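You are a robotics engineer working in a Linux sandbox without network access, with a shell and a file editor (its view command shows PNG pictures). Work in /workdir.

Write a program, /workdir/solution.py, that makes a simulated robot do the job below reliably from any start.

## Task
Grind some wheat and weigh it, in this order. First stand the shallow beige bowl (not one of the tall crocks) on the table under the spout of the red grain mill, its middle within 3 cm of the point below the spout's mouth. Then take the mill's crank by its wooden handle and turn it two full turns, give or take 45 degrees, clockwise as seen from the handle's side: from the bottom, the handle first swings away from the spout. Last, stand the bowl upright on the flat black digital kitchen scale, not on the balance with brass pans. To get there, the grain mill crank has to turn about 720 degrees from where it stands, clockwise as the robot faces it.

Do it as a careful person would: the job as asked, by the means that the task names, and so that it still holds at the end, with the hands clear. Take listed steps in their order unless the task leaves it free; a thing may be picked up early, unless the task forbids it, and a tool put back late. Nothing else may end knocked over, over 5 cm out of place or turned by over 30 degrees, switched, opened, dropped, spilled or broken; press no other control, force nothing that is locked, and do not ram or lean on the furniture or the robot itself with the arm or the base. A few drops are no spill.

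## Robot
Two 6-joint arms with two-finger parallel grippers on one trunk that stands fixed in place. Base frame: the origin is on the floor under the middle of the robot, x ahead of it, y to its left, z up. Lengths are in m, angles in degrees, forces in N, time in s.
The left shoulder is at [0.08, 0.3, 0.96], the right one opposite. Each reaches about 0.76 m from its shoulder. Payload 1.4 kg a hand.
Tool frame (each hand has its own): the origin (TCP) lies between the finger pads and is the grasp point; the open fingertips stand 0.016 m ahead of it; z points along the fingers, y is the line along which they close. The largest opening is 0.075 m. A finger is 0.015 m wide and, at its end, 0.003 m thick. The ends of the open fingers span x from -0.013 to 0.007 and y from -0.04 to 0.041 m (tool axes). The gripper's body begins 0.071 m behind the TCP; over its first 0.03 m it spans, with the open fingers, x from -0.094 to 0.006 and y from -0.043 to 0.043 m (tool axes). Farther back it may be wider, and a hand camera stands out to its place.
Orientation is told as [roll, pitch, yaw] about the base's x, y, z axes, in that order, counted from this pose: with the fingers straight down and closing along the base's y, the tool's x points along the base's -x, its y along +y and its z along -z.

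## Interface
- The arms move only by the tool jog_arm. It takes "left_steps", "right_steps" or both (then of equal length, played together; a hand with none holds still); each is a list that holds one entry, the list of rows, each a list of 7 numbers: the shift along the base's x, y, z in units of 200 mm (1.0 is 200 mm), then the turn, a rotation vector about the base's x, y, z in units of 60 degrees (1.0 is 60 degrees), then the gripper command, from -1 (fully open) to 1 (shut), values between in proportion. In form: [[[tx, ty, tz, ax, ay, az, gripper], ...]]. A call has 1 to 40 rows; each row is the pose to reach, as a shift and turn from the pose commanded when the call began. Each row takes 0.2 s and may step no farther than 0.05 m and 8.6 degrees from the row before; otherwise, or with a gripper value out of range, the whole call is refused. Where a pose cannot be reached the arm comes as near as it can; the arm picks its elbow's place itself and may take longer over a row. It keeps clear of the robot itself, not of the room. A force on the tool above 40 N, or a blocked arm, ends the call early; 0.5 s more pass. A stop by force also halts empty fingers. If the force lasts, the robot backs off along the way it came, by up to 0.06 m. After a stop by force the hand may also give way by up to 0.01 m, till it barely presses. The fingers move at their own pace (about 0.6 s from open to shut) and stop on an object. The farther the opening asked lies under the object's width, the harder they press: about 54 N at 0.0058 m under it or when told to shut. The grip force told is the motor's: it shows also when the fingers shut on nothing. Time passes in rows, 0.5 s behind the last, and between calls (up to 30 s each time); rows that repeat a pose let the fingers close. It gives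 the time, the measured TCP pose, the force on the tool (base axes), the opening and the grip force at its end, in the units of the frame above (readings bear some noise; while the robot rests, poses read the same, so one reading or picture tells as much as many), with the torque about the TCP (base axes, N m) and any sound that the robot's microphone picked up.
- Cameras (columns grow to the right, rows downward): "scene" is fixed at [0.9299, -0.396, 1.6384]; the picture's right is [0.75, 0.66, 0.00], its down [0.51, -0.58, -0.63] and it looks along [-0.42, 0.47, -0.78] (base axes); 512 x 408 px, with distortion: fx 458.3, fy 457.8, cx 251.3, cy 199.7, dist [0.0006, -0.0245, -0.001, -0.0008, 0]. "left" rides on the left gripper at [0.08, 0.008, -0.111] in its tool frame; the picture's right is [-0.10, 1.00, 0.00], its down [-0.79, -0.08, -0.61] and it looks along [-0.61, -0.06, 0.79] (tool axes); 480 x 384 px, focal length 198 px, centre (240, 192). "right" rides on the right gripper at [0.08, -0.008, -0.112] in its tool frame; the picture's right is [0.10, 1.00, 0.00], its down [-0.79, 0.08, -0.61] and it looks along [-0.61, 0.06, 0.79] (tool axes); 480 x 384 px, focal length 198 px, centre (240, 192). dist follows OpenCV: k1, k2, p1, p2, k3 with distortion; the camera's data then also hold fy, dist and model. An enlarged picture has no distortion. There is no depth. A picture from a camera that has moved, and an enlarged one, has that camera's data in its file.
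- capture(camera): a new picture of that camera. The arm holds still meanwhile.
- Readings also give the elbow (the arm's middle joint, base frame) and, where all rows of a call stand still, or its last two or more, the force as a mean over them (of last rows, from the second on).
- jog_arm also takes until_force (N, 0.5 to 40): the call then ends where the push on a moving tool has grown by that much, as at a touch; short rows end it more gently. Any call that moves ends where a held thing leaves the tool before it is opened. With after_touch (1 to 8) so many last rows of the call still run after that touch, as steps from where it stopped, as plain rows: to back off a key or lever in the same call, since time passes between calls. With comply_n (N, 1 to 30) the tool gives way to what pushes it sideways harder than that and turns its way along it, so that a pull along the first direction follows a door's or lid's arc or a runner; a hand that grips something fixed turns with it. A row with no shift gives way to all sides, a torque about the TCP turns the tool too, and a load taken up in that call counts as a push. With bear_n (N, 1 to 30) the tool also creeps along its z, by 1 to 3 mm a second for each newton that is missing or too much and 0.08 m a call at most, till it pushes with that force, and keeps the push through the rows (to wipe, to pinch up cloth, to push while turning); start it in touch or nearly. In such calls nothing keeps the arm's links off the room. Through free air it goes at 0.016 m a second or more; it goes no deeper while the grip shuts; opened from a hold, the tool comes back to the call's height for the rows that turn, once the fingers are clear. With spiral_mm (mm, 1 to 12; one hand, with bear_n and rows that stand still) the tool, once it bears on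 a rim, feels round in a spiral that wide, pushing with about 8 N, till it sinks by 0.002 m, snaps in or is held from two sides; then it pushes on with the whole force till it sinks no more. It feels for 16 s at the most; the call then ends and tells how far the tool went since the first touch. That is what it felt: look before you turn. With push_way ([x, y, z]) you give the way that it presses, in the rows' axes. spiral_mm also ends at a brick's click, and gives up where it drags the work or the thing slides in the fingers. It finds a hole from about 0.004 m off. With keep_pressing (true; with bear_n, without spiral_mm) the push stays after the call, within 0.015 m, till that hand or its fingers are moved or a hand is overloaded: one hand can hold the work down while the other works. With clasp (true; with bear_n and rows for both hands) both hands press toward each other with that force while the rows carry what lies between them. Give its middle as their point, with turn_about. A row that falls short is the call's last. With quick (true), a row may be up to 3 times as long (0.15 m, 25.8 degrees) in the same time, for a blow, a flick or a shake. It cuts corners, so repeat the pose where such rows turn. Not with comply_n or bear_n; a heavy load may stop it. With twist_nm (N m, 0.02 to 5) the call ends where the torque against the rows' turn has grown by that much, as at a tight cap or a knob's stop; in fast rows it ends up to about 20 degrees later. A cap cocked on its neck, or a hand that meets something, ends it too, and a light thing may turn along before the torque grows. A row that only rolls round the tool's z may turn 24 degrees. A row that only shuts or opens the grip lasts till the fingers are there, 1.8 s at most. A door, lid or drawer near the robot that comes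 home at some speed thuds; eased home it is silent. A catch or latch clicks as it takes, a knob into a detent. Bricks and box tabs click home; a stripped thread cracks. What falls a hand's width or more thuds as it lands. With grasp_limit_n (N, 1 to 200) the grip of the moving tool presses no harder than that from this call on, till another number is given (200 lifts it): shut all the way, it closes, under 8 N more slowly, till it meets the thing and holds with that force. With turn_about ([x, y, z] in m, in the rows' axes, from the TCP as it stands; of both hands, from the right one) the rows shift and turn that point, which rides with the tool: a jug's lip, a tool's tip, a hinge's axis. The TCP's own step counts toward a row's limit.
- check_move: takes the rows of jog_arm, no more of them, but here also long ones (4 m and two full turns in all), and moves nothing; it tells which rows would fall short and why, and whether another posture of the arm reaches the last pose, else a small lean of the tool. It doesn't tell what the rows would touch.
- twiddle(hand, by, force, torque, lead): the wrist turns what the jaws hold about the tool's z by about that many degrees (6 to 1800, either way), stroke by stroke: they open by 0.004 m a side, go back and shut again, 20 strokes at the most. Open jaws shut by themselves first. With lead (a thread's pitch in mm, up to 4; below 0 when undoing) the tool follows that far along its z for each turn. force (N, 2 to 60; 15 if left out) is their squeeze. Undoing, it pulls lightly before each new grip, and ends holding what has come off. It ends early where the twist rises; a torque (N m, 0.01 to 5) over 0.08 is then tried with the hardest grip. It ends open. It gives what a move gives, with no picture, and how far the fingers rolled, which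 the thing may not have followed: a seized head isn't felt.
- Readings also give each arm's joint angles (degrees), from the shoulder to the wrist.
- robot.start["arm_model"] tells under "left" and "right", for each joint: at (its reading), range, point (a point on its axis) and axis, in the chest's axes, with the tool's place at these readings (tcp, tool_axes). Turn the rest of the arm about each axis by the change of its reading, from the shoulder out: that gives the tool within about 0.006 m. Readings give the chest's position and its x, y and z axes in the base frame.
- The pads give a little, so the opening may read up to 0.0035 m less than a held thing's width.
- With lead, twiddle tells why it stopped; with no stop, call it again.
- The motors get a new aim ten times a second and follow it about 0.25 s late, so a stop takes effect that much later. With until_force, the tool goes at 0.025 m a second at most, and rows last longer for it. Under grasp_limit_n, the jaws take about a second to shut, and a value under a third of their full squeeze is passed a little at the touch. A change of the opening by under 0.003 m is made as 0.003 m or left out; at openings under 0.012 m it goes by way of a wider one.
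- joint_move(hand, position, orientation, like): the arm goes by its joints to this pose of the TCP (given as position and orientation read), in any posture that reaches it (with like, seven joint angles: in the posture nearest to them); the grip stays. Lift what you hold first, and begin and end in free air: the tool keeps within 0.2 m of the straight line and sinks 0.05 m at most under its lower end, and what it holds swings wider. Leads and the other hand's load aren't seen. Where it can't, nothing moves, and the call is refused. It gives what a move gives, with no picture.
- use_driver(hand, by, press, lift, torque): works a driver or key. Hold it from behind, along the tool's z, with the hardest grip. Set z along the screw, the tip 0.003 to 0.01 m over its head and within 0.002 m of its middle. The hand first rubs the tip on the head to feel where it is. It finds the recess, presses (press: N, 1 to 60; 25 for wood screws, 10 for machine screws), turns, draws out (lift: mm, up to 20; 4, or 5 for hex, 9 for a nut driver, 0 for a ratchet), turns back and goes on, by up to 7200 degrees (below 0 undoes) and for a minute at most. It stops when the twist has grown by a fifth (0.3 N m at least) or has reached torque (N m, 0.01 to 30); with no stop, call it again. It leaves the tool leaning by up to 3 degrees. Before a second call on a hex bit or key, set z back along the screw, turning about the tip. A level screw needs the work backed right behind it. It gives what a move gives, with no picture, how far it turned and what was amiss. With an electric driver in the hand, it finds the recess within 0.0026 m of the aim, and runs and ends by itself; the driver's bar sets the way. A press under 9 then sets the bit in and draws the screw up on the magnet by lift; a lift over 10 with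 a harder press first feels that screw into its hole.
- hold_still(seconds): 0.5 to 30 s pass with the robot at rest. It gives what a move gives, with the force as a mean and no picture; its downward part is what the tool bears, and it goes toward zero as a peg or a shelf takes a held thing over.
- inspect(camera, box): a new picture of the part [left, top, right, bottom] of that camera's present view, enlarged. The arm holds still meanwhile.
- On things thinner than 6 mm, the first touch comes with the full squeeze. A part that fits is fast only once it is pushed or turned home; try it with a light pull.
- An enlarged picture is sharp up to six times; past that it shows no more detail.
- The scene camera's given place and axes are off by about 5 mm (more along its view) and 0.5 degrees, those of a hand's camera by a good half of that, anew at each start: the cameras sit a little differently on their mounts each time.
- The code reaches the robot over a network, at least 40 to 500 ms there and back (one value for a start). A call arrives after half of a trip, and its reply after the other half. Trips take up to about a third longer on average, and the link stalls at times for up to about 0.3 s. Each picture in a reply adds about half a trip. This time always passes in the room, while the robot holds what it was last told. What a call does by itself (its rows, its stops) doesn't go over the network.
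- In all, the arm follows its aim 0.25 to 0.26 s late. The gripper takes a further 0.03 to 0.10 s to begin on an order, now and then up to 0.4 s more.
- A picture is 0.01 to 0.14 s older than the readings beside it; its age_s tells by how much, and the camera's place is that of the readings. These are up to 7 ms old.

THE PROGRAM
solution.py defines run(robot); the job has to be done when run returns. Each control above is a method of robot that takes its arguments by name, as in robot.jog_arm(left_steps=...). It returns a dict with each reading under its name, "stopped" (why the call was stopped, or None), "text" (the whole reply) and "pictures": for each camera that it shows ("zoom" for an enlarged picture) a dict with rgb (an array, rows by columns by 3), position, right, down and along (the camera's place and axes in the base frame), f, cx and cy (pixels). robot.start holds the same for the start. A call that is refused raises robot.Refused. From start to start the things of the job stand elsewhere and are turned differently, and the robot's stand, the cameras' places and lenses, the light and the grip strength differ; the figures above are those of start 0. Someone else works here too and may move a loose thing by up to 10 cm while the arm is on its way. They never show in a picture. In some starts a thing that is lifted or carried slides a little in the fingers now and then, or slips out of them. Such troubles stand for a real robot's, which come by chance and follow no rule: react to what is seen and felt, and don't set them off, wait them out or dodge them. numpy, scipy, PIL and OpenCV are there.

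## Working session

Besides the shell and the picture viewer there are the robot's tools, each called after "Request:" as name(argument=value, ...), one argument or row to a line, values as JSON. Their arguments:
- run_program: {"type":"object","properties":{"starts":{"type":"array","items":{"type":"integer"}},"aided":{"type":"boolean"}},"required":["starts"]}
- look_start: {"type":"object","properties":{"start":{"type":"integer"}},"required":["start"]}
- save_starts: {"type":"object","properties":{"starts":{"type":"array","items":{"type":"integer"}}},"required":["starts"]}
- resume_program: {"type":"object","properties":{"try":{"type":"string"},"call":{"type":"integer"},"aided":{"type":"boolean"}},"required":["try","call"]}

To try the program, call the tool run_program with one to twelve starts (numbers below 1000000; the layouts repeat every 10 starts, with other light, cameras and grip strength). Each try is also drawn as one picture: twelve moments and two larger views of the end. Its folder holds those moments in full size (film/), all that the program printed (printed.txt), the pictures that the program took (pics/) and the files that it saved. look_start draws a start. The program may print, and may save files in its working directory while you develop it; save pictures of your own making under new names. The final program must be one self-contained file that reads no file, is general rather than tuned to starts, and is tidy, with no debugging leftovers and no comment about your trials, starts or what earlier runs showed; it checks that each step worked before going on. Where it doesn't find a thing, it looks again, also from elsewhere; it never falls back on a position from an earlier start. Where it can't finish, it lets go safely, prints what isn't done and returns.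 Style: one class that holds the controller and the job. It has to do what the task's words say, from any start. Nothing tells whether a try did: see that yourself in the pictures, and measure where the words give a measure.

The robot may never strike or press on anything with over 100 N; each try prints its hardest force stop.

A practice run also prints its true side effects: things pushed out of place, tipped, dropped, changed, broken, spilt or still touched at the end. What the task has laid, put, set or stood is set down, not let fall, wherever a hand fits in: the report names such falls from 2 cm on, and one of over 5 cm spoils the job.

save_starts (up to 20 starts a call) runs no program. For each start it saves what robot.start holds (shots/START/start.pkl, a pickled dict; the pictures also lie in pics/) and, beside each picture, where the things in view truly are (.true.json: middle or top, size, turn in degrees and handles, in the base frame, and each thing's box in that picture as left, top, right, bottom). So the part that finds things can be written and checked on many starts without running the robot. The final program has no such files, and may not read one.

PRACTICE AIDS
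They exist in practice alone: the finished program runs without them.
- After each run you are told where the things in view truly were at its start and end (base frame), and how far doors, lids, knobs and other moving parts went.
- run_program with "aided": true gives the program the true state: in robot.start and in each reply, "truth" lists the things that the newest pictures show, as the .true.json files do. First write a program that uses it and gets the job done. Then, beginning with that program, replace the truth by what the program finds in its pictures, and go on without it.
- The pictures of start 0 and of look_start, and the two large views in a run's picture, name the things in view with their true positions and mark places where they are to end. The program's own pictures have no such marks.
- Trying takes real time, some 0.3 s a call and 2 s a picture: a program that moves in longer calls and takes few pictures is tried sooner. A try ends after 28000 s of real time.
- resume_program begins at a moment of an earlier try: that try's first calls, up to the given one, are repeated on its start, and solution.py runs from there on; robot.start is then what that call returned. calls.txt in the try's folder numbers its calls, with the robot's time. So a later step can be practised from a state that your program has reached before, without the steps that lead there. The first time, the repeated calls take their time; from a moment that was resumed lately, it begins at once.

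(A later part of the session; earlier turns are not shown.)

```bash
cd /workdir/dev; sed -n 1,420p sol.py
```

```text
"""Grind wheat and weigh it: bowl under the spout, two turns of the crank, bowl onto the scale.

Poses are 4 x 4 matrices, lengths metres, angles radians. Things are found by fitting their
outlines to the scene camera's picture. Before each grip the same fit in the hand's own camera
tells how far the hand truly is from where it is read.
"""
import cv2
import numpy as np
from scipy.optimize import least_squares
from scipy.sparse.csgraph import dijkstra
from scipy.spatial.distance import cdist
from scipy.spatial.transform import Rotation

DEG = np.pi / 180
AHEAD, LEFT, UP = np.eye(3)
SIDES = {"left": 1, "right": -1}
OTHER = {"left": "right", "right": "left"}
ROW_UNITS = np.repeat([0.2, 60 * DEG], 3)
FINGERS_DOWN = np.diag([-1.0, 1.0, -1.0])

# The arms.
UPPER_ARM, FOREARM, WRIST, HAND, TCP_OFFSET = 0.264, 0.2522, 0.074, 0.1664, 0.0438
ELBOW_STRAIGHT = 13.77 * DEG
JOINT_LOW = np.array([-148, -88, 2, -88, 8, -118]) * DEG
JOINT_HIGH = np.array([148, 118, 175, 88, 172, 118]) * DEG
JOINT_FRICTION = np.array([0.15, 0.55, 0.35, 0.3, 0.2, 0.2]) * DEG
JOINT_LEVER = np.array([0.55, 0.55, 0.45, 0.25, 0.2, 0.12])
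PARKING = np.array([(-swing, lift, 75 - lift, 65, 90, 0)
                    for swing in (10, 35, 60, 85) for lift in (-30, -55)]) * DEG
LOOKOUTS = np.array([(swing, -20, 100, 84, 90, 0) for swing in (10, -25, 45)]) * DEG
WIDE_OPEN = 0.075
FINGER = np.array([(0.006, 0, 0.016), (-0.004, 0.003, 0.016), (0.002, 0, -0.07),
                   (-0.094, 0, -0.055), (0.002, 0.026, -0.052), (-0.094, 0.026, -0.055)])
PALM = np.array([(x, y, z) for x in (0, -0.094) for y in (-0.044, 0.044) for z in (-0.068, -0.11)])

# Round parts are cones: (one end, other end, their radii, which end circles show as edges).
# The mill's frame: origin on the crank's axle, x along it over the table, z up.
TABLE_HEIGHT, TABLE_DEPTH = 0.84, 0.6
AXLE_HEIGHT = 0.2
MILL_CAP = ((0.109, 0, 0), (0.117, 0, 0), (0.037, 0.037), (1, 1))
HOPPER = ((0.06, 0, 0.025), (0.06, 0, 0.1255), (0.033, 0.0603), (0, 1))
MILL_CLAMP = [((0.017, -0.029, -0.2), (0.082, 0.029, -0.191)),
              ((0.004, -0.0135, -0.285), (0.0145, 0.0135, -0.189))]
MILL = [((-0.002, 0, 0), (0.109, 0, 0), (0.0325, 0.0325), (1, 0)), MILL_CAP,
        ((-0.024, 0, 0), (-0.002, 0, 0), (0.0085, 0.0085), (1, 0)), HOPPER,
        ((0.088, -0.0196, -0.009), (0.12, -0.09, -0.03), (0.012, 0.012), (0, 0)),
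        ((0.12, -0.09, -0.03), (0.144, -0.119, -0.06), (0.012, 0.012), (0, 1)),
        ((0.045, 0, -0.19), (0.0467, 0, -0.12), (0.014, 0.014), (0, 0)),
        ((0.0467, 0, -0.12), (0.058, 0, -0.025), (0.014, 0.014), (0, 0))]
CRANK = [((-0.0814, 0, -0.12), (-0.0732, 0, -0.12), (0.0082, 0.013), (1, 1)),
         ((-0.0732, 0, -0.12), (-0.0378, 0, -0.12), (0.013, 0.012), (0, 0)),
         ((-0.0378, 0, -0.12), (-0.0186, 0, -0.12), (0.012, 0.0057), (0, 0)),
         ((-0.015, 0, 0), (-0.015, -0.016, -0.04), (0.0045, 0.0045), (0, 0)),
         ((-0.015, -0.016, -0.04), (-0.015, 0.016, -0.079), (0.0045, 0.0045), (0, 0)),
         ((-0.015, 0.016, -0.079), (-0.015, 0, -0.12), (0.0045, 0.0045), (0, 0))]
HANDLE = np.array([-0.056, 0, -0.12])

# The bowl's and the scale's frames stand on the table; the scale's x points to its display.
BOWL_RADIUS, BOWL_HEIGHT, WALL_LEAN = 0.075, 0.061, 15 * DEG
BOWL_PROFILE = [(0.041, 0), (0.054, 0.01), (0.0635, 0.022), (0.0695, 0.04), (BOWL_RADIUS, 0.06)]
BOWL_BULK = [((0, 0, 0), (0, 0, BOWL_HEIGHT), (0.058, BOWL_RADIUS), (0, 0))]
SCALE_CORNER = np.array([0.11, 0.085, 0.018])

# The bowl's goals: where it is to stand in the frame of the mill or the scale, and how exactly.
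PLACES = {"mill": np.array([0.152, -0.125, -AXLE_HEIGHT]), "scale": np.array([-0.016, 0, 0.018])}
TOLERANCES = {"mill": 0.013, "scale": 0.019}

# Boxes to keep out of: the robot's own, and in the mill's frame the table, whatever stands at
# the back of it, and whatever adjoins its end.
TRUNK = [((-0.07, -0.45, 0), (0.16, 0.45, 0.86)), ((-0.07, -0.025, 0), (-0.02, 0.025, 2))]
SHOULDER = [((0.06, 0.3, 0.86), (0.06, 0.3, 1.0), (0.09, 0.062), (0, 0))]
PARKED_ARM = ((0, 0.13, 0.86), (0.14, 0.6, 1.3))
TABLE = ((0.015, -3, -2), (2, 0.07, -AXLE_HEIGHT))
SURROUNDINGS = [((0.49, -3, -2), (2, 3, 0.05)), ((0.15, 0.1, -2), (2, 3, 0.3))]


def unit(vector):
    return vector / np.maximum(np.linalg.norm(vector, axis=-1, keepdims=True), 1e-12)


def shifted(vector):
    """Pose(s) that shift by the vector(s)."""
    vector = np.asarray(vector, float)
    pose = np.tile(np.eye(4), vector.shape[:-1] + (1, 1))
    pose[..., :3, 3] = vector
    return pose


def turned(axis, angle=1.0):
    """Pose(s) that turn about the axis by the angle(s), times the axis' length."""
    vector = np.multiply.outer(angle, np.asarray(axis, float))
    pose = shifted(0 * vector)
    matrices = Rotation.from_rotvec(vector.reshape(-1, 3)).as_matrix()
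    pose[..., :3, :3] = matrices.reshape(vector.shape + (3,))
    return pose


def carried(pose, points):
    """Points given in the pose's frame, in the frame around it."""
    return points @ np.swapaxes(pose[..., :3, :3], -1, -2) + (
        pose[..., None, :3, 3] if pose.ndim > 2 else pose[:3, 3])


def local(pose, points):
    """Points in the pose's own frame."""
    return (points - pose[:3, 3]) @ pose[:3, :3]


def difference(start, end):
    """The shift and the rotation vector, in base axes, from one pose to another."""
    turn = Rotation.from_matrix(end[:3, :3] @ start[:3, :3].T).as_rotvec()
    return np.r_[end[:3, 3] - start[:3, 3], turn]


def stepped(pose, step, about=None):
    """The pose shifted by step[:3] and turned by step[3:] about a point (else its origin)."""
    about = pose[:3, 3] if about is None else about
    return shifted(about + step[:3]) @ turned(step[3:6]) @ shifted(-about) @ pose


def ramp(value, zero, one):
    return np.clip((value - zero) / (one - zero), 0, 1)


def ring(radius, height, count):
    angle = np.linspace(0, 2 * np.pi, count, endpoint=False)
    return np.column_stack([radius * np.cos(angle), radius * np.sin(angle), np.full(count, height)])


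def box_gap(points, low, high):
    """Signed distance of points from a box."""
    beyond = np.maximum(np.asarray(low) - points, points - np.asarray(high))
    return np.linalg.norm(np.maximum(beyond, 0), axis=-1) + np.minimum(beyond.max(-1), 0)


def cone_gap(points, cones):
    """Signed distance of points from the nearest of some cones."""
    gap = np.full(points.shape[:-1], np.inf)
    for start, end, radii, _ in cones:
        axis = np.subtract(end, start)
        length = np.linalg.norm(axis)
        offset = points - start
        along = offset @ (axis / length)
        across = np.sqrt(np.maximum((offset * offset).sum(-1) - along * along, 0))
        side = across - np.interp(along, [0, length], radii)
        cap = np.maximum(-along, along - length)
        gap = np.minimum(gap, np.minimum(np.maximum(side, cap), 0)
                         + np.hypot(np.maximum(side, 0), np.maximum(cap, 0)))
    return gap


def shadowed(points, eye, centres, radii):
    """Which points lie behind any of the balls, seen from the eye."""
    offset = centres - points[:, None]
    along = np.einsum("pbk,pk->pb", offset, unit(eye - points))
    return ((along > 0) & (along < np.linalg.norm(eye - points, axis=1)[:, None])
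            & ((offset ** 2).sum(2) - along ** 2 < radii ** 2)).any(1)


def corners(low, high):
    return np.array(np.meshgrid(*zip(low, high))).reshape(3, -1).T


def cone_points(cone):
    """Points round both ends of a cone."""
    axis = unit(np.subtract(cone[1], cone[0]))
    aside = unit(np.cross(axis, LEFT))
    out = ring(1, 0, 10) @ np.array([aside, np.cross(axis, aside), axis])
    return np.concatenate([end + radius * out for end, radius in zip(cone[:2], cone[2])])


def placed(pose, cones):
    return [(*carried(pose, np.array(cone[:2], float)), *cone[2:]) for cone in cones]


BOWL_SURFACE = np.concatenate([ring(radius, height, 72) for radius, height in BOWL_PROFILE])
SCALE_SURFACE = np.concatenate([corner + ring(0.012, 0, 16) for corner in corners(
    (0.014, 0.014, 0) - SCALE_CORNER * [1, 1, -0.2], SCALE_CORNER - (0.014, 0.014, 0.001))])
SCALE_DISPLAY = ring(0.009, 0.018, 8) + [0.086, -0.004, 0]

# Points that have each thing's colour, and points around it that don't.
SQUARE = ring(1, 0, 24) / abs(ring(1, 0, 24)).max(1, keepdims=True)
PROBES = {
    "mill": (np.concatenate([np.linspace(*MILL[k][:2], 4) for k in (0, 4, 5, 6, 7)]),
             np.r_[ring(0.03, 0.1, 4), ring(0.11, 0.03, 8), ring(0.08, -0.14, 8)] + 0.055 * AHEAD),
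    "bowl": (np.r_[ring(0.03, BOWL_HEIGHT, 8), ring(0.062, BOWL_HEIGHT, 16)],
             ring(0.092, BOWL_HEIGHT, 24)),
    "scale": (np.r_[0.5 * SQUARE[::3], SQUARE] * (SCALE_CORNER - 0.015) + 0.015 * UP,
              SQUARE * (SCALE_CORNER + 0.02) + 0.01 * UP)}

# Pinches of the bowl's wall. They differ in the place round the rim, in style (which finger is
# inside, how far the hand leans along the wall) and in tipping: a hand that has to stretch out
# flatter than the wall stands tips the bowl as the fingers shut, and rights it on the way.
PINCH_OPENING, PINCH_HEIGHT, CARRYING_HEIGHT, DROOP = 0.05, 0.054, 0.04, 0.025
PINCH_GRID = (10, 14, 72)
PINCH_STEPS = np.indices(PINCH_GRID).reshape(3, -1)
TIPPINGS, STYLES, RIM_PLACES = PINCH_STEPS[0] * 7 * DEG, PINCH_STEPS[1], PINCH_STEPS[2] * 5 * DEG
PINCHES = (turned(UP, RIM_PLACES) @ shifted([BOWL_RADIUS - 0.002, 0, BOWL_HEIGHT])
           @ turned(LEFT, WALL_LEAN + TIPPINGS)
           @ shifted(np.outer(0.015 * np.sin(TIPPINGS), AHEAD)
                     + np.outer(0.01 * ramp(TIPPINGS, 35 * DEG, 63 * DEG) - 0.008, UP))
           @ turned(unit(AHEAD + LEFT), np.pi) @ turned(UP, STYLES // 7 * np.pi)
           @ turned(LEFT, -(5 + STYLES % 7 * 10) * DEG) @ shifted(0.005 * AHEAD))
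PINCHES_ALOFT = shifted(np.outer(-CARRYING_HEIGHT * ramp(TIPPINGS, 0, 42 * DEG), UP)) @ PINCHES
TIPPING_EASE = np.where(TIPPINGS > 0, 0.9 - TIPPINGS / (140 * DEG), 1)
# The bowl is round, so the hand may swivel it as it goes: which pinches may follow on which.
PINCH_CHANGES = np.array([(-righting, 0, swivel)
                          for righting in (0, 1) for swivel in (0, 1, -1, 2, -2)])
NEXT_PINCHES = np.ravel_multi_index(PINCH_STEPS[:, None] + PINCH_CHANGES.T[..., None], PINCH_GRID,
                                    mode=("clip", "clip", "wrap"))
# The hand comes and goes along the middle line of its three-cornered fingers.
OFF_THE_RIM = turned(LEFT, 22 * DEG) @ shifted(-0.08 * UP) @ turned(LEFT, -22 * DEG)

# Grips of the crank's handle from its free end, with the crank at the bottom.
HANDLE_IN_HAND = np.array([-0.012, 0, -0.01])
HANDLE_GRIPS = np.array([shifted(HANDLE) @ turned(AHEAD, roll * DEG)
                         @ turned(LEFT, (90 + lean) * DEG) @ shifted(-HANDLE_IN_HAND)
                         for roll in range(0, 360, 10) for lean in range(-20, 41, 10)])
HANDLE_LEANS = abs(np.arcsin(HANDLE_GRIPS[:, 0, 0]) / DEG + 20)
BACKED_OFF = shifted(-0.07 * UP)
FULL_TURNS = 720 * DEG


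class GrindAndWeigh:
    """Finds the things, plans the arms' ways and does the job."""

    def __init__(self, robot):
        self.robot = robot
        self.reading = robot.start
        self.aim = {hand: self.read_pose(hand) for hand in SIDES}
        self.opening = dict.fromkeys(SIDES, WIDE_OPEN)
        self.error = dict.fromkeys(SIDES, (np.eye(4), np.eye(4)))
        self.lead = dict.fromkeys(SIDES, np.zeros(6))
        self.things = {}
        self.scene_shift = np.zeros(3)
        self.crank_angle = 0.0
        self.beyond_scale = []
        self.disliked_grips = {hand: 0.003 * HANDLE_LEANS for hand in SIDES}
        self.parked = set()
        self.random = np.random.default_rng(0)

    # ------------------------------------------------------------------ the arms' geometry

    @staticmethod
    def forward(hand, joints):
        """The tool's pose, and shoulder, elbow, the two wrist joints and the wrist motor."""
        side = SIDES[hand]
        swing, lift, elbow, pitch, bend, roll = np.moveaxis(joints[..., None], -2, 0)
        out = AHEAD * np.cos(swing) - side * LEFT * np.sin(swing)

        def leaning(angle):
            return out * np.sin(angle) + UP * np.cos(angle)

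        shoulder = np.array([0.06, 0.3 * side, 0.96]) + 0.02 * out
        middle = shoulder + UPPER_ARM * leaning(lift)
        wrist = middle + FOREARM * leaning(lift + elbow - ELBOW_STRAIGHT)
        link, below = leaning(lift + elbow + pitch), leaning(lift + elbow + pitch + np.pi / 2)
        knuckle = wrist + WRIST * link
        z = link * np.sin(bend) - side * np.cross(UP, out) * np.cos(bend)
        x = below * np.cos(roll) - side * np.cross(z, below) * np.sin(roll)
        pose = shifted(knuckle + HAND * z + TCP_OFFSET * x)
        pose[..., :3, :3] = np.stack([x, np.cross(z, x), z], -1)
        return pose, (shoulder, middle, wrist, knuckle, knuckle - 0.06 * below)

    @staticmethod
    def inverse(hand, pose):
        """The joint angles for tool pose(s), and how much reach is left over."""
        side = SIDES[hand]
        x, z = pose[..., :3, 0], pose[..., :3, 2]
        knuckle = pose[..., :3, 3] - HAND * z - TCP_OFFSET * x - [0.06, 0.3 * side, 0.96]
        out = unit(knuckle * [1, 1, 0])
        lean = (np.arctan2((z * out).sum(-1), z[..., 2]) + np.pi / 2) % (2 * np.pi) - np.pi / 2
        far = (knuckle * out).sum(-1) - 0.02 - WRIST * np.sin(lean)
        high = knuckle[..., 2] - WRIST * np.cos(lean)
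        span = np.hypot(far, high)
        fold = np.arccos(np.clip((span ** 2 - UPPER_ARM ** 2 - FOREARM ** 2)
                                 / (2 * UPPER_ARM * FOREARM), -1, np.cos(4 * DEG)))
        lift = np.arctan2(far, high) - np.arctan2(FOREARM * np.sin(fold),
                                                  UPPER_ARM + FOREARM * np.cos(fold))
        below = out * np.cos(lean)[..., None] - UP * np.sin(lean)[..., None]
        joints = [-side * np.arctan2(out[..., 1], out[..., 0]), lift, fold + ELBOW_STRAIGHT,
                  lean - lift - fold - ELBOW_STRAIGHT,
                  np.arccos(np.clip(-side * (z * np.cross(UP, out)).sum(-1), -1, 1)),
                  -side * np.arctan2((x * np.cross(z, below)).sum(-1), (x * below).sum(-1))]
        return np.stack(joints, -1), UPPER_ARM + FOREARM - span

    def read_pose(self, hand):
        pose = shifted(self.reading[hand + "_position"])
        turn = Rotation.from_euler("xyz", self.reading[hand + "_orientation"], degrees=True)
        pose[:3, :3] = turn.as_matrix() @ FINGERS_DOWN
        return pose

    def read_joints(self, hand):
        return np.delete(self.reading[hand + "_joint angles"], 2) * DEG

    def truly(self, hand, read):
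        """Where the hand is among the things when it is read at this pose."""
        shift, turn = self.error[hand]
        return shift @ read @ turn

    def as_read(self, hand, true):
        shift, turn = self.error[hand]
        return np.linalg.inv(shift) @ true @ turn.T

    def balls(self, hand, joints, opening):
        """Centres and radii of balls that cover the arm; the last nine are its links."""
        pose, (shoulder, elbow, wrist, knuckle, motor) = self.forward(hand, joints)
        tool = [(-0.044, 0, z, 0.031) for z in (-0.1, -0.135, -0.17)]
        tool += [(x, y, -0.068, 0.016) for x in (-0.082, -0.044, -0.006) for y in (-0.03, 0, 0.03)]
        tool += [(0.085, 0, -0.115, 0.018), (0.045, 0, -0.12, 0.01), (0.01, 0, -0.12, 0.01),
                 (-0.082, 0, -0.09, 0.016)]
        finger = [(x, 0.018, -0.049, 0.011) for x in (-0.086, -0.058, -0.03, -0.002)]
        finger += [(-0.035, 0.008, -0.024, 0.008), (0, 0.008, -0.02, 0.008),
                   (-0.014, 0.003, -0.002, 0.005), (0.002, 0.001, 0.011, 0.006)]
        tool += [(x, s * (y + opening / 2), z, r) for x, y, z, r in finger for s in (1, -1)]
        tool = np.array(tool)
        links = [motor, (wrist + motor) / 2, wrist, shoulder + 0.7 * (elbow - shoulder)]
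        links += [elbow + (wrist - elbow) * part for part in (0, 0.2, 0.4, 0.6, 0.8)]
        centres = [carried(self.truly(hand, pose), tool[:, :3]),
                   np.stack(links, -2) + self.error[hand][0][:3, 3]]
        radii = np.r_[tool[:, 3], 0.038, 0.035, 0.04, 0.035, 0.05, 0.045, 0.04, 0.035, 0.035]
        return np.concatenate(centres, -2), radii

    def present_balls(self, hand):
        return self.balls(hand, self.read_joints(hand), self.opening[hand])

    # ------------------------------------------------------------------ seeing

    @staticmethod
    def project(picture, points):
        """Pixels of points in the base frame; those behind the camera land far outside."""
        ray = points - picture["position"]
        depth = np.maximum(ray @ picture["along"], 1e-3)
        x, y = ray @ picture["right"] / depth, ray @ picture["down"] / depth
        k1, k2, p1, p2, k3 = picture.get("dist", np.zeros(5))
        square = np.minimum(x * x + y * y, 1)
        gain = 1 + square * (k1 + square * (k2 + square * k3))
        u = x * gain + 2 * p1 * x * y + p2 * (square + 2 * x * x)
        v = y * gain + 2 * p2 * x * y + p1 * (square + 2 * y * y)
        pixels = np.stack([picture["cx"] + picture["f"] * u,
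                           picture["cy"] + picture.get("fy", picture["f"]) * v], -1)
        return np.where(depth[..., None] > 0.02, np.clip(pixels, -1e4, 1e4), -1e4)

    @staticmethod
    def sample(plane, pixels):
        """A picture's values at pixels, zero outside it."""
        flat = pixels.reshape(-1, 2).astype(np.float32)
        grid = np.resize(flat, (len(flat) // 512 + 1, 512, 2))
        values = cv2.remap(plane, grid, None, cv2.INTER_LINEAR)
        values = values.reshape((-1,) + plane.shape[2:])[:len(flat)]
        return values.reshape(pixels.shape[:-1] + plane.shape[2:])

    @staticmethod
    def prepared(picture):
        """The picture with planes for finding edges, and with maps of the things' colours."""
        rgb = cv2.GaussianBlur(np.asarray(picture["rgb"], np.float32), (0, 0), 1.0)
        red, green, blue = np.moveaxis(np.log(rgb + 8), 2, 0)
        redness, yellowness, light = red - green, green - blue, (red + green + blue) / 3
        return dict(picture, planes=np.dstack([0.4 * light, 1.5 * redness, yellowness]),
                    mill=ramp(redness - yellowness, 0.05, 0.3),
                    bowl=(ramp(redness, 0.33, 0.22) * ramp(yellowness, 0.2, 0.3)
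                          * ramp(yellowness, 0.7, 0.55)),
                    scale=ramp(redness + yellowness, 0.62, 0.42),
                    brass=ramp(yellowness - redness, 0.35, 0.55))

    def picture(self, camera):
        """A new picture, with the camera put where it is believed to be."""
        picture = self.prepared(self.robot.capture(camera=camera)["pictures"][camera])
        if camera == "scene":
            return dict(picture, position=picture["position"] + self.scene_shift)
        change = self.whereabouts(camera) @ np.linalg.inv(self.read_pose(camera))
        axes = {name: change[:3, :3] @ picture[name] for name in ("right", "down", "along")}
        picture.update(axes, position=carried(change, picture["position"]), hand=camera)
        return dict(picture, gripper=self.gripper_mask(picture, camera, self.whereabouts(camera)))

    def gripper_mask(self, picture, hand, pose):
        """Where a hand's camera sees its own gripper."""
        finger = FINGER + self.reading[hand + "_grip_width"] / 2 * LEFT
        mask = np.zeros(picture["rgb"].shape[:2], np.float32)
        for part in (PALM, finger, finger * [1, -1, 1]):
            self.paint(mask, self.project(picture, carried(pose, part)), 1)
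        return cv2.dilate(mask, np.ones((9, 9)))

    @staticmethod
    def paint(canvas, pixels, value):
        cv2.fillConvexPoly(canvas, cv2.convexHull(np.round(pixels).astype(np.int32)), value)

    @staticmethod
    def cone_outline(cones, eye, spacing):
        """Points on the cones' edges as seen from the eye, the edges' ways, and ways outward."""
        parts = []
        for start, end, radii, circles in cones:
            ends = np.array([start, end], float)
            length = np.linalg.norm(ends[1] - ends[0])
            axis = (ends[1] - ends[0]) / length
            along = (eye - ends[0]) @ axis
            toward = eye - ends[0] - along * axis
            cosine = (radii[0] + (radii[1] - radii[0]) * along / length) / np.linalg.norm(toward)
            toward = unit(toward)
            aside = np.cross(axis, toward)
            for sign in (1, -1) if abs(cosine) < 1 else ():
                out = cosine * toward + sign * np.sqrt(1 - cosine ** 2) * aside
                first, last = ends + np.outer(radii, out)
                count = int(length / spacing) + 1
                points = first + np.outer((np.arange(count) + 0.5) / count, last - first)
                parts.append(np.broadcast_arrays(points, unit(last - first), out))
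            for centre, radius, shows in zip(ends, radii, circles):
                if shows:
                    out = ring(1, 0, max(12, int(2 * np.pi * radius / spacing)))
                    out = out @ np.array([toward, aside, axis])
                    parts.append((centre + radius * out, np.cross(axis, out), out))
        return np.concatenate(parts, 1)

    @staticmethod
    def hull_outline(surface, eye, spacing):
        """As cone_outline, for the silhouette of a convex thing given by points on its surface."""
        along = unit(surface.mean(0) - eye)
        aside = unit(np.cross(along, [0.01, 0, 1]))
        rays = (surface - eye) @ np.array([aside, np.cross(along, aside), along]).T
        hull = cv2.convexHull(np.float32(rays[:, :2] / rays[:, 2:]), returnPoints=False)[:, 0]
```

```bash
cd /workdir/dev; sed -n 420,830p sol.py
```

```text
        hull = cv2.convexHull(np.float32(rays[:, :2] / rays[:, 2:]), returnPoints=False)[:, 0]
        loop = surface[np.r_[hull, hull[0]]]
        length = np.r_[0, np.linalg.norm(np.diff(loop, axis=0), axis=1).cumsum()]
        points = np.column_stack([np.interp(np.arange(0, length[-1], spacing), length, column)
                                  for column in loop.T])
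        ways = unit(np.roll(points, -1, 0) - np.roll(points, 1, 0))
        return np.array([points, ways, unit(points - surface.mean(0))])

    def edges(self, name, eye, crank):
        """A thing's edges as in cone_outline, in its own frame, and which are the crank's."""
        if name == "mill":
            parts = [self.hull_outline(corners(*box), eye, 0.004) for box in MILL_CLAMP]
            parts += [self.cone_outline(cones, eye, 0.004) for cones in (MILL, crank)]
        elif name == "bowl":
            rim = ring(BOWL_RADIUS, BOWL_HEIGHT - 0.001, 90)
            out = unit(rim * [1, 1, 0])
            near = ((eye - rim) * (out - WALL_LEAN * UP)).sum(1) > 0.03
            parts = [self.hull_outline(BOWL_SURFACE, eye, 0.005),
                     np.array([rim, np.cross(UP, out), out])[:, near]]
        else:
            parts = [self.hull_outline(SCALE_SURFACE, eye, 0.005)]
        points, ways, outward = np.concatenate(parts, 1)
        moving = np.arange(len(points)) >= len(points) - parts[-1].shape[1] * (name == "mill")
        return points, ways, outward, moving

    def outline(self, picture, name, pose, crank_angle, anywhere=False):
        """A thing's edges that the camera can see: points in the thing's frame, their pixels,
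        the outward normals there, which points are the crank's, and the share that is in view."""
        eye = local(pose, picture["position"])
        crank = placed(turned(AHEAD, crank_angle), CRANK)
        points, ways, outward, moving = self.edges(name, eye, crank)
        steps = np.r_[0:0.02:0.004, 0.02:0.26:0.012] / 0.26
        sight = (eye - points) * np.minimum(1, 0.26 / np.linalg.norm(eye - points, axis=1))[:, None]
        rays = points[:, None] + sight[:, None] * steps[:, None]
        facing = np.ones(len(points), bool)
        if name == "mill":
            gaps = [box_gap(rays, *box) for box in MILL_CLAMP + [TABLE]]
            facing = np.min(gaps + [cone_gap(rays, MILL + crank)], (0, 2)) > -0.0007
        world, rays = carried(pose, points), carried(pose, rays)
        pixels = self.project(picture, world)
        seen = facing & ((pixels > 4) & (pixels < np.array(picture["rgb"].shape[1::-1]) - 5)).all(1)
        if name != "mill":
            seen &= cone_gap(local(self.things["mill"], rays), MILL).min(1) > 0.002
        if name == "scale":
            seen &= self.sample(picture["brass"], pixels) < 0.5
            if "bowl" in self.things:
                seen &= cone_gap(local(self.things["bowl"], rays), BOWL_BULK).min(1) > 0.004
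        seen = facing if anywhere else seen & ~self.hidden(picture, world, pixels)
        tangent = unit(self.project(picture, carried(pose, points + 1e-4 * ways)) - pixels)
        normal = tangent[:, ::-1] * [1, -1]
        away = self.project(picture, carried(pose, points + 1e-4 * outward)) - pixels
        normal *= np.where((normal * away).sum(1) < 0, -1, 1)[:, None]
        share = seen.sum() / max(facing.sum(), 1)
        return points[seen], pixels[seen], normal[seen], moving[seen], share

    def hidden(self, picture, points, pixels):
        """Which points the robot hides from the camera."""
        hidden = np.zeros(len(points), bool)
        if "gripper" in picture:
            hidden |= self.sample(picture["gripper"], pixels) > 0
        for hand in SIDES:
            if hand != picture.get("hand"):
                centres, radii = self.present_balls(hand)
                hidden |= shadowed(points, picture["position"], centres, radii + 0.008)
        return hidden

    def find_edges(self, picture, pixels, normals, reach):
        """How far along each normal the nearest clear edge lies, and how clear it is."""
        steps = np.arange(-reach - 2.0, reach + 2.5)
        lines = pixels[:, None] + normals[:, None] * steps[:, None]
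        profile = self.sample(picture["planes"], lines)
        slope = np.linalg.norm(profile[:, 2:] - profile[:, :-2], axis=2)
        steps = steps[1:-1]
        liking = np.minimum(slope, 0.12 + 0.2 * slope) * np.exp(-0.5 * (steps / reach) ** 2)
        best = np.clip(liking.argmax(1), 1, len(steps) - 2)
        before, peak, after = (slope[np.arange(len(best)), best + k] for k in (-1, 0, 1))
        fine = 0.5 * (before - after) / np.minimum(before - 2 * peak + after, -1e-6)
        return steps[best] + np.clip(fine, -1, 1), peak

    def fit(self, picture, name, guess, spread, about=None, step=None):
        """Fit a thing's outline to the picture by a step from the guess: a shift, a turn and a
        turn of the crank, each likely within its spread. Gives the share of edges that match,
        and the step."""
        step = np.zeros(7) if step is None else step
        match = 0.0
        for reach in (8, 6, 4, 3, 2):
            start = step[6]
            points, pixels, normals, moving, share = self.outline(
                picture, name, stepped(guess, step, about), self.crank_angle + start)
            if share < 0.25:
                return 0.0, step
            distance, strength = self.find_edges(picture, pixels, normals, reach)
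            found = pixels + normals * distance[:, None]
            match = np.mean((abs(distance) < 1.3) & (strength > 0.045))

            def misfit(trial):
                cranked = carried(turned(AHEAD, trial[6] - start), points)
                moved = np.where(moving[:, None], cranked, points)
                drawn = self.project(picture, carried(stepped(guess, trial, about), moved))
                miss = ((drawn - found) * normals).sum(1) / max(1.0, reach / 3)
                tamed = np.sign(miss) * np.sqrt(np.log1p(miss ** 2))
                return np.r_[0.7 * tamed * np.minimum(strength / 0.08, 1), trial / spread]

            step = least_squares(misfit, step, x_scale=spread, max_nfev=5).x
        return match, step

    def on_table(self, points):
        """Whether points lie over the table, to whose corner the mill is clamped."""
        inward = local(self.things["mill"], points)
        return (inward[..., 0] > 0.03) & (inward[..., 0] < TABLE_DEPTH) & (inward[..., 1] < 0.03)

    def mill_overlaps(self, picture, poses):
        """How well the mill's red parts, drawn at each pose, cover what is red in the picture."""
        parts = [corners(*MILL_CLAMP[0])] + [cone_points(cone) for cone in MILL + CRANK[3:]]
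        red = [1] + [int(cone not in (MILL_CAP, HOPPER)) for cone in MILL] + [1] * 3
        middles = np.array([part.mean(0) for part in parts])
        bounds = np.cumsum([0] + [len(part) for part in parts])
        drawings = self.project(picture, carried(poses, np.concatenate(parts)))
        overlaps = []
        for pose, pixels in zip(poses, drawings):
            canvas = np.zeros_like(picture["mill"])
            distances = np.linalg.norm(middles - local(pose, picture["position"]), axis=1)
            for k in np.argsort(-distances):
                self.paint(canvas, pixels[bounds[k]:bounds[k + 1]], red[k])
            overlaps.append(np.vdot(canvas, picture["mill"]) - 0.5 * cv2.countNonZero(canvas))
        return np.array(overlaps)

    def colour_score(self, picture, name, poses):
        """How much more of its colour there is within a thing at each pose than around it.

        The bowl may cover a part of the scale, and it is lighter than the table."""
        inside, outside = (self.project(picture, carried(poses, probes)) for probes in PROBES[name])
        within, around = (self.sample(picture[name], pixels).mean(-1)
                          for pixels in (inside, outside))
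        if name == "scale" and "bowl" in self.things:
            cover = np.zeros_like(picture[name])
            self.paint(cover, self.project(picture, carried(self.things["bowl"], BOWL_SURFACE)), 1)
            within = within / (1 - 0.75 * self.sample(cover, inside).mean(-1))
        if name == "bowl":
            light, ground = (np.median(self.sample(picture["planes"], pixels)[..., 0], -1)
                             for pixels in (inside, outside))
            return (within - around) * ramp(light - ground, -0.05, 0.08)
        return within - around

    def guesses(self, picture, name):
        """A few upright poses within reach at which the picture has the thing's colours."""
        height = TABLE_HEIGHT + AXLE_HEIGHT * (name == "mill")
        yaws = {"mill": range(-100, 101, 8), "bowl": [0], "scale": range(0, 180, 10)}[name]
        places = np.mgrid[0:1.1:0.008, -1.1:1.1:0.008, height:height + 1].reshape(3, -1).T
        places = places[np.hypot(places[:, 0] - 0.06, abs(places[:, 1]) - 0.3) < 1.0]
        if name != "mill":
            places = places[self.on_table(places)]
        nearby = cv2.dilate(picture[name], np.ones((25, 25)))
        middles = self.project(picture, places + PROBES[name][0].mean(0) * UP)
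        places = places[self.sample(nearby, middles) > 0.7]
        if len(places) == 0:
            return []
        poses = shifted(places) @ turned(UP, np.array(yaws) * DEG)[:, None]
        scores = np.array([self.colour_score(picture, name, row) for row in poses])
        poses = poses.reshape(-1, 4, 4)[np.argsort(-scores, axis=None)[:1200]]
        if name == "mill":
            poses = poses[np.argsort(-self.mill_overlaps(picture, poses))]
        guesses = []
        while len(guesses) < 5 and len(poses):
            guesses.append(poses[0])
            poses = poses[(np.linalg.norm(poses[:, :3, 3] - poses[0, :3, 3], axis=1) > 0.025)
                          | (poses[:, :3, 0] @ poses[0, :3, 0] < np.cos(12 * DEG))]
        return guesses

    def floor_below(self, places):
        """The height of what a bowl would stand on at these places: the scale or the table."""
        if "scale" not in self.things:
            return TABLE_HEIGHT
        over = (abs(local(self.things["scale"], places))[..., :2] < SCALE_CORNER[:2]).all(-1)
        return TABLE_HEIGHT + SCALE_CORNER[2] * over

    def by_display(self, picture, scale):
        """The scale's pose with x toward its pale display, or None if neither end shows one."""
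        both = scale @ turned(UP, np.array([0, np.pi]))
        paleness = picture["planes"] @ np.float32([1, -2, 0])
        probes = carried(both, SCALE_DISPLAY), carried(scale, PROBES["scale"][0])
        ends, body = (np.median(self.sample(paleness, self.project(picture, points)), -1)
                      for points in probes)
        return both[ends.argmax()] if ends.max() > body + 0.28 else None

    def locate(self, picture, name, near=None, tilt=0.5 * DEG):
        """Look for a thing in the picture, near a pose or anywhere, and note where it is."""
        tilt, needed = (max(tilt, 3 * DEG), 0.8) if "hand" in picture else (tilt, 0.7)
        spread = np.array([0.02, 0.02, 0.015, tilt, tilt, 10 * DEG, 2 * DEG])
        best, pose, rise = 0, None, 0
        for guess in self.guesses(picture, name) if near is None else [near]:
            match, step = self.fit(picture, name, guess, spread)
            fitted = stepped(guess, step)
            if name == "scale" and near is None:
                fitted = self.by_display(picture, fitted)
                if fitted is None:
                    continue
            colour = self.colour_score(picture, name, fitted)
            if match > needed and colour > 0.15 and abs(step[2]) < 0.05 and match + colour > best:
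                best, pose, rise = match + colour, fitted, step[2]
        if pose is None:
            return False
        place, sight = pose[:3, 3], pose[:3, 3] - picture["position"]
        heading = turned(UP, np.arctan2(pose[1, 0], pose[0, 0]))
        if name == "mill":
            self.scene_shift = self.scene_shift - rise * UP * ("hand" not in picture)
            pose = shifted(place - rise * UP) @ heading
        elif name == "scale":
            pose = shifted(place + sight * (TABLE_HEIGHT - place[2]) / sight[2]) @ heading
        elif pose[2, 2] > np.cos(8 * DEG):
            pose = shifted(place + sight * (self.floor_below(place) - place[2]) / sight[2])
        self.things[name] = pose
        return True

    def crank_match(self, picture, mill, angle):
        """How many more of the crank's edges are in the picture at this angle than are missing."""
        _, pixels, normals, moving, _ = self.outline(picture, "mill", mill, angle)
        if not moving.any():
            return 0
        distance, strength = self.find_edges(picture, pixels[moving], normals[moving], 3)
        return (2 * np.exp(-0.5 * (distance / 1.5) ** 2) * ramp(strength, 0.03, 0.08) - 0.8).sum()

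    def rough_steps(self, picture, name, spread):
        """A few different steps from a thing's expected pose that roughly line up its outline."""
        pose, eye = self.things[name], picture["position"]
        points, _, normals, moving, _ = self.outline(
            picture, name, pose, self.crank_angle, anywhere=True)
        points, normals = carried(pose, points[~moving][::2]) - eye, normals[~moving][::2]
        layers = np.dstack([picture[name], picture["planes"]])
        steps, noise = np.zeros((1, 6)), 1.2 * spread
        for width in (6, 5, 4, 3, 2.5):
            planes = cv2.GaussianBlur(layers, (0, 0), width / 2.5)
            steps = np.resize(steps, (2400, 6)) + noise * self.random.normal(size=(2400, 6))
            moves = shifted(eye + steps[:, :3]) @ turned(steps[:, 3:])
            pixels = self.project(picture, carried(moves, points))
            contrast = (self.sample(planes, pixels - width * normals)
                        - self.sample(planes, pixels + width * normals))
            sharpness = np.minimum(np.linalg.norm(contrast[..., 1:], axis=-1), 0.2)
            in_view = self.sample(1 - picture["gripper"], pixels)
            evidence = (in_view * (contrast[..., 0] + 2 * sharpness - 0.25)).mean(1)
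            best = np.argsort(0.003 * ((steps / spread) ** 2).sum(1) - evidence)[:120]
            steps, pixels, noise = steps[best], pixels[best], 0.055 * width * spread
        chosen = []
        while len(chosen) < 3 and len(steps):
            chosen.append(np.r_[steps[0], 0])
            apart = np.linalg.norm(pixels - pixels[0], axis=-1).mean(1) > 4
            steps, pixels = steps[apart], pixels[apart]
        return chosen

    def measure(self, picture, name, doubt):
        """Fit a thing near where the hand's camera should see it: the match and the step."""
        pose, eye = self.things[name], picture["position"]
        spread = doubt * np.array([0.015, 0.015, 0.012, 3 * DEG, 3 * DEG, 3 * DEG, 30 * DEG])
        fits = []
        for step in self.rough_steps(picture, name, spread[:6]):
            fits.append(self.fit(picture, name, pose, spread, eye, step))
            step = fits[-1][1].copy()
            if name == "mill":
                step[6] = self.crank_turn(picture, stepped(pose, step, eye))
            fits.append(self.fit(picture, name, pose, spread, eye, step))
        return max(fits, key=lambda fit: fit[0] - 0.003 * ((fit[1] / spread) ** 2).sum())

    def crank_turn(self, picture, mill):
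        """How far the picture shows the crank turned from its last known angle."""
        return max(np.arange(-60, 61, 3) * DEG, key=lambda turn: (
            self.crank_match(picture, mill, self.crank_angle + turn) - 12 * turn ** 2))

    def correct(self, hand, name, doubt=1.0):
        """Look at a thing with the hand's camera and learn from it where the hand truly is."""
        picture = self.picture(hand)
        match, step = self.measure(picture, name, doubt)
        read = self.read_pose(hand)
        seen = stepped(self.things[name], step, picture["position"])
        true = self.things[name] @ np.linalg.inv(seen) @ self.truly(hand, read)
        shift = shifted(true[:3, 3] - read[:3, 3])
        if match < 0.63 or np.linalg.norm(shift[:3, 3]) > 0.045:
            return False
        self.crank_angle += step[6]
        self.error[hand] = shift, np.linalg.inv(shift @ read) @ true
        return True
    # ------------------------------------------------------------------ room to move

    def room(self, points, ignore=()):
        """How far points are from the robot's trunk, the furniture and the things."""
        gaps = [box_gap(points, *box) for box in TRUNK]
        if "mill" in self.things:
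            inward = local(self.things["mill"], points)
            crank = [] if "crank" in ignore else placed(turned(AHEAD, self.crank_angle), CRANK)
            table = [] if "table" in ignore else [TABLE]
            boxes = MILL_CLAMP + SURROUNDINGS + self.beyond_scale + table
            gaps += [cone_gap(inward, MILL + crank)] + [box_gap(inward, *box) for box in boxes]
        if "scale" in self.things and "scale" not in ignore:
            gaps.append(box_gap(local(self.things["scale"], points), -SCALE_CORNER, SCALE_CORNER))
        if "bowl" in self.things and "bowl" not in ignore:
            gaps.append(cone_gap(local(self.things["bowl"], points), BOWL_BULK))
        return np.min(gaps, 0)

    def clearance(self, hand, joints, opening, ignore=()):
        """The arm's balls, and how far the centre of each is from the room and its own shoulder."""
        centres, radii = self.balls(hand, joints, opening)
        gaps = self.room(centres, ignore)
        own = cone_gap(centres[..., :-6, :] * [1, SIDES[hand], 1], SHOULDER)
        gaps[..., :-6] = np.minimum(gaps[..., :-6], own)
        return centres, radii, gaps

    def ease(self, hand, poses, opening, ignore=()):
        """How easily the hand reaches each pose: 1 with room to spare, 0 or less not at all.

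        A pose just beyond reach keeps a little ease, for the cameras may have misjudged it."""
        joints, slack = self.inverse(hand, self.as_read(hand, poses))
        margin = np.minimum(joints - JOINT_LOW, JOINT_HIGH - joints).min(-1)
        reach = np.maximum(slack / 0.025, (slack + 0.015) / 0.18)
        ease = np.clip(np.minimum(margin / (15 * DEG), reach), -1, 1)
        centres, radii, gaps = self.clearance(hand, joints[ease > 0], opening, ignore)
        gaps = np.minimum(gaps, box_gap(centres * [1, -SIDES[hand], 1], *PARKED_ARM)) - radii
        ease[ease > 0] = np.minimum(ease[ease > 0], gaps.min(-1) / 0.03)
        return ease

    def route(self, hand, goal):
        """Joint angles along a way to the goal that keeps clear of everything, or None."""
        others, their_radii = self.present_balls(OTHER[hand])

        def survey(joints):
            centres, radii, gaps = self.clearance(hand, joints, self.opening[hand])
            apart = cdist(centres.reshape(-1, 3), others) - their_radii - 0.02
            return centres, np.minimum(gaps, apart.min(1).reshape(gaps.shape)) - radii

        ends = np.array([self.read_joints(hand), goal])
        end_centres, end_gaps = survey(ends)

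        def free(joints):
            centres, gaps = survey(joints)
            gone = np.linalg.norm(centres[:, None] - end_centres, axis=-1)
            return (gaps > np.minimum(0.04, (end_gaps + 0.25 * gone).min(1)) - 0.004).all(1)

        for count in (0, 300, 900):
            parts = np.clip(self.random.uniform(-0.4, 1.4, (count, 1)), 0, 1)
            noise = self.random.normal(size=(count, 6)) * self.random.uniform(0.05, 0.7, (count, 1))
            nodes = np.clip(ends[0] + parts * (goal - ends[0]) + noise,
                            JOINT_LOW + 3 * DEG, JOINT_HIGH - 3 * DEG)
            way = self.shortest_way(np.r_[ends, nodes[free(nodes)]], free)
            if way is not None:
                return way
        return None

    @staticmethod
    def shortest_way(nodes, free):
        """A free way from the first posture to the second, by way of the others, or None."""
        def leg(a, b):
            length = np.linalg.norm((nodes[b] - nodes[a]) * JOINT_LEVER)
            return np.linspace(nodes[a], nodes[b], int(length / 0.015) + 2)

        costs = cdist(nodes * JOINT_LEVER, nodes * JOINT_LEVER) ** 1.6 + 1e-9
        checked = np.zeros(costs.shape, bool)
        for _ in range(150):
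            total, before = dijkstra(costs, indices=1, return_predecessors=True)
            if np.isinf(total[0]):
                break
            chain = [0]
            while chain[-1] != 1:
                chain.append(before[chain[-1]])
            for a, b in zip(chain, chain[1:]):
                if not checked[a, b] and not free(leg(a, b)).all():
                    costs[a, b] = costs[b, a] = np.inf
                checked[a, b] = checked[b, a] = True
            if np.isfinite(costs[chain[:-1], chain[1:]]).all():
                way = []
                while len(chain) > 1:
                    skip = next(k for k in range(len(chain) - 1, 0, -1)
                                if k == 1 or free(leg(chain[0], chain[k])).all())
                    way.append(leg(chain[0], chain[skip]))
                    chain = chain[skip:]
                return np.concatenate(way)
        return None

    # ------------------------------------------------------------------ moving

    def play(self, hand, poses, pace=0.02):
        """Aim the hand at these poses, as read, one after another. False if it was stopped."""
        self.parked.discard(hand)
        grip = 1 - 2 * self.opening[hand] / WIDE_OPEN
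        way = [self.aim[hand]]
        for pose in poses:
            start, step = way[-1], difference(way[-1], pose)
            shift, turn = np.linalg.norm(step.reshape(2, 3), axis=1)
            count = int(max(shift / pace, turn / (7 * DEG))) + 1
            way += [stepped(start, step * (k + 1) / count) for k in range(count)]
        for first in range(1, len(way), 24):
            part = way[first:first + 24]
            rows = [(difference(self.aim[hand], pose) / ROW_UNITS).tolist() + [grip]
                    for pose in part]
            self.reading = self.robot.jog_arm(**{hand + "_steps": [rows]})
            self.aim[hand] = part[-1]
            if self.reading["stopped"] or any("out of reach" in key for key in self.reading):
                self.aim[hand], self.lead[hand] = self.read_pose(hand), np.zeros(6)
                return False
        return True

    def move(self, hand, poses, pace=0.02):
        """Lead the hand through true poses, or as near to them as it reaches.

        Each joint is aimed ahead on its way by about as much as friction holds it back."""
        poses = self.as_read(hand, np.array(poses))
        steps = np.diff(self.inverse(hand, poses)[0], axis=0, prepend=[self.read_joints(hand)])
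        joints = self.inverse(hand, np.array([stepped(pose, self.lead[hand]) for pose in poses]))[0]
        joints += JOINT_FRICTION * np.clip(steps / (0.15 * DEG), -1, 1)
        aims = self.forward(hand, np.clip(joints, JOINT_LOW, JOINT_HIGH))[0]
        return self.play(hand, aims, pace)

    def whereabouts(self, hand):
        return self.truly(hand, self.read_pose(hand))
```

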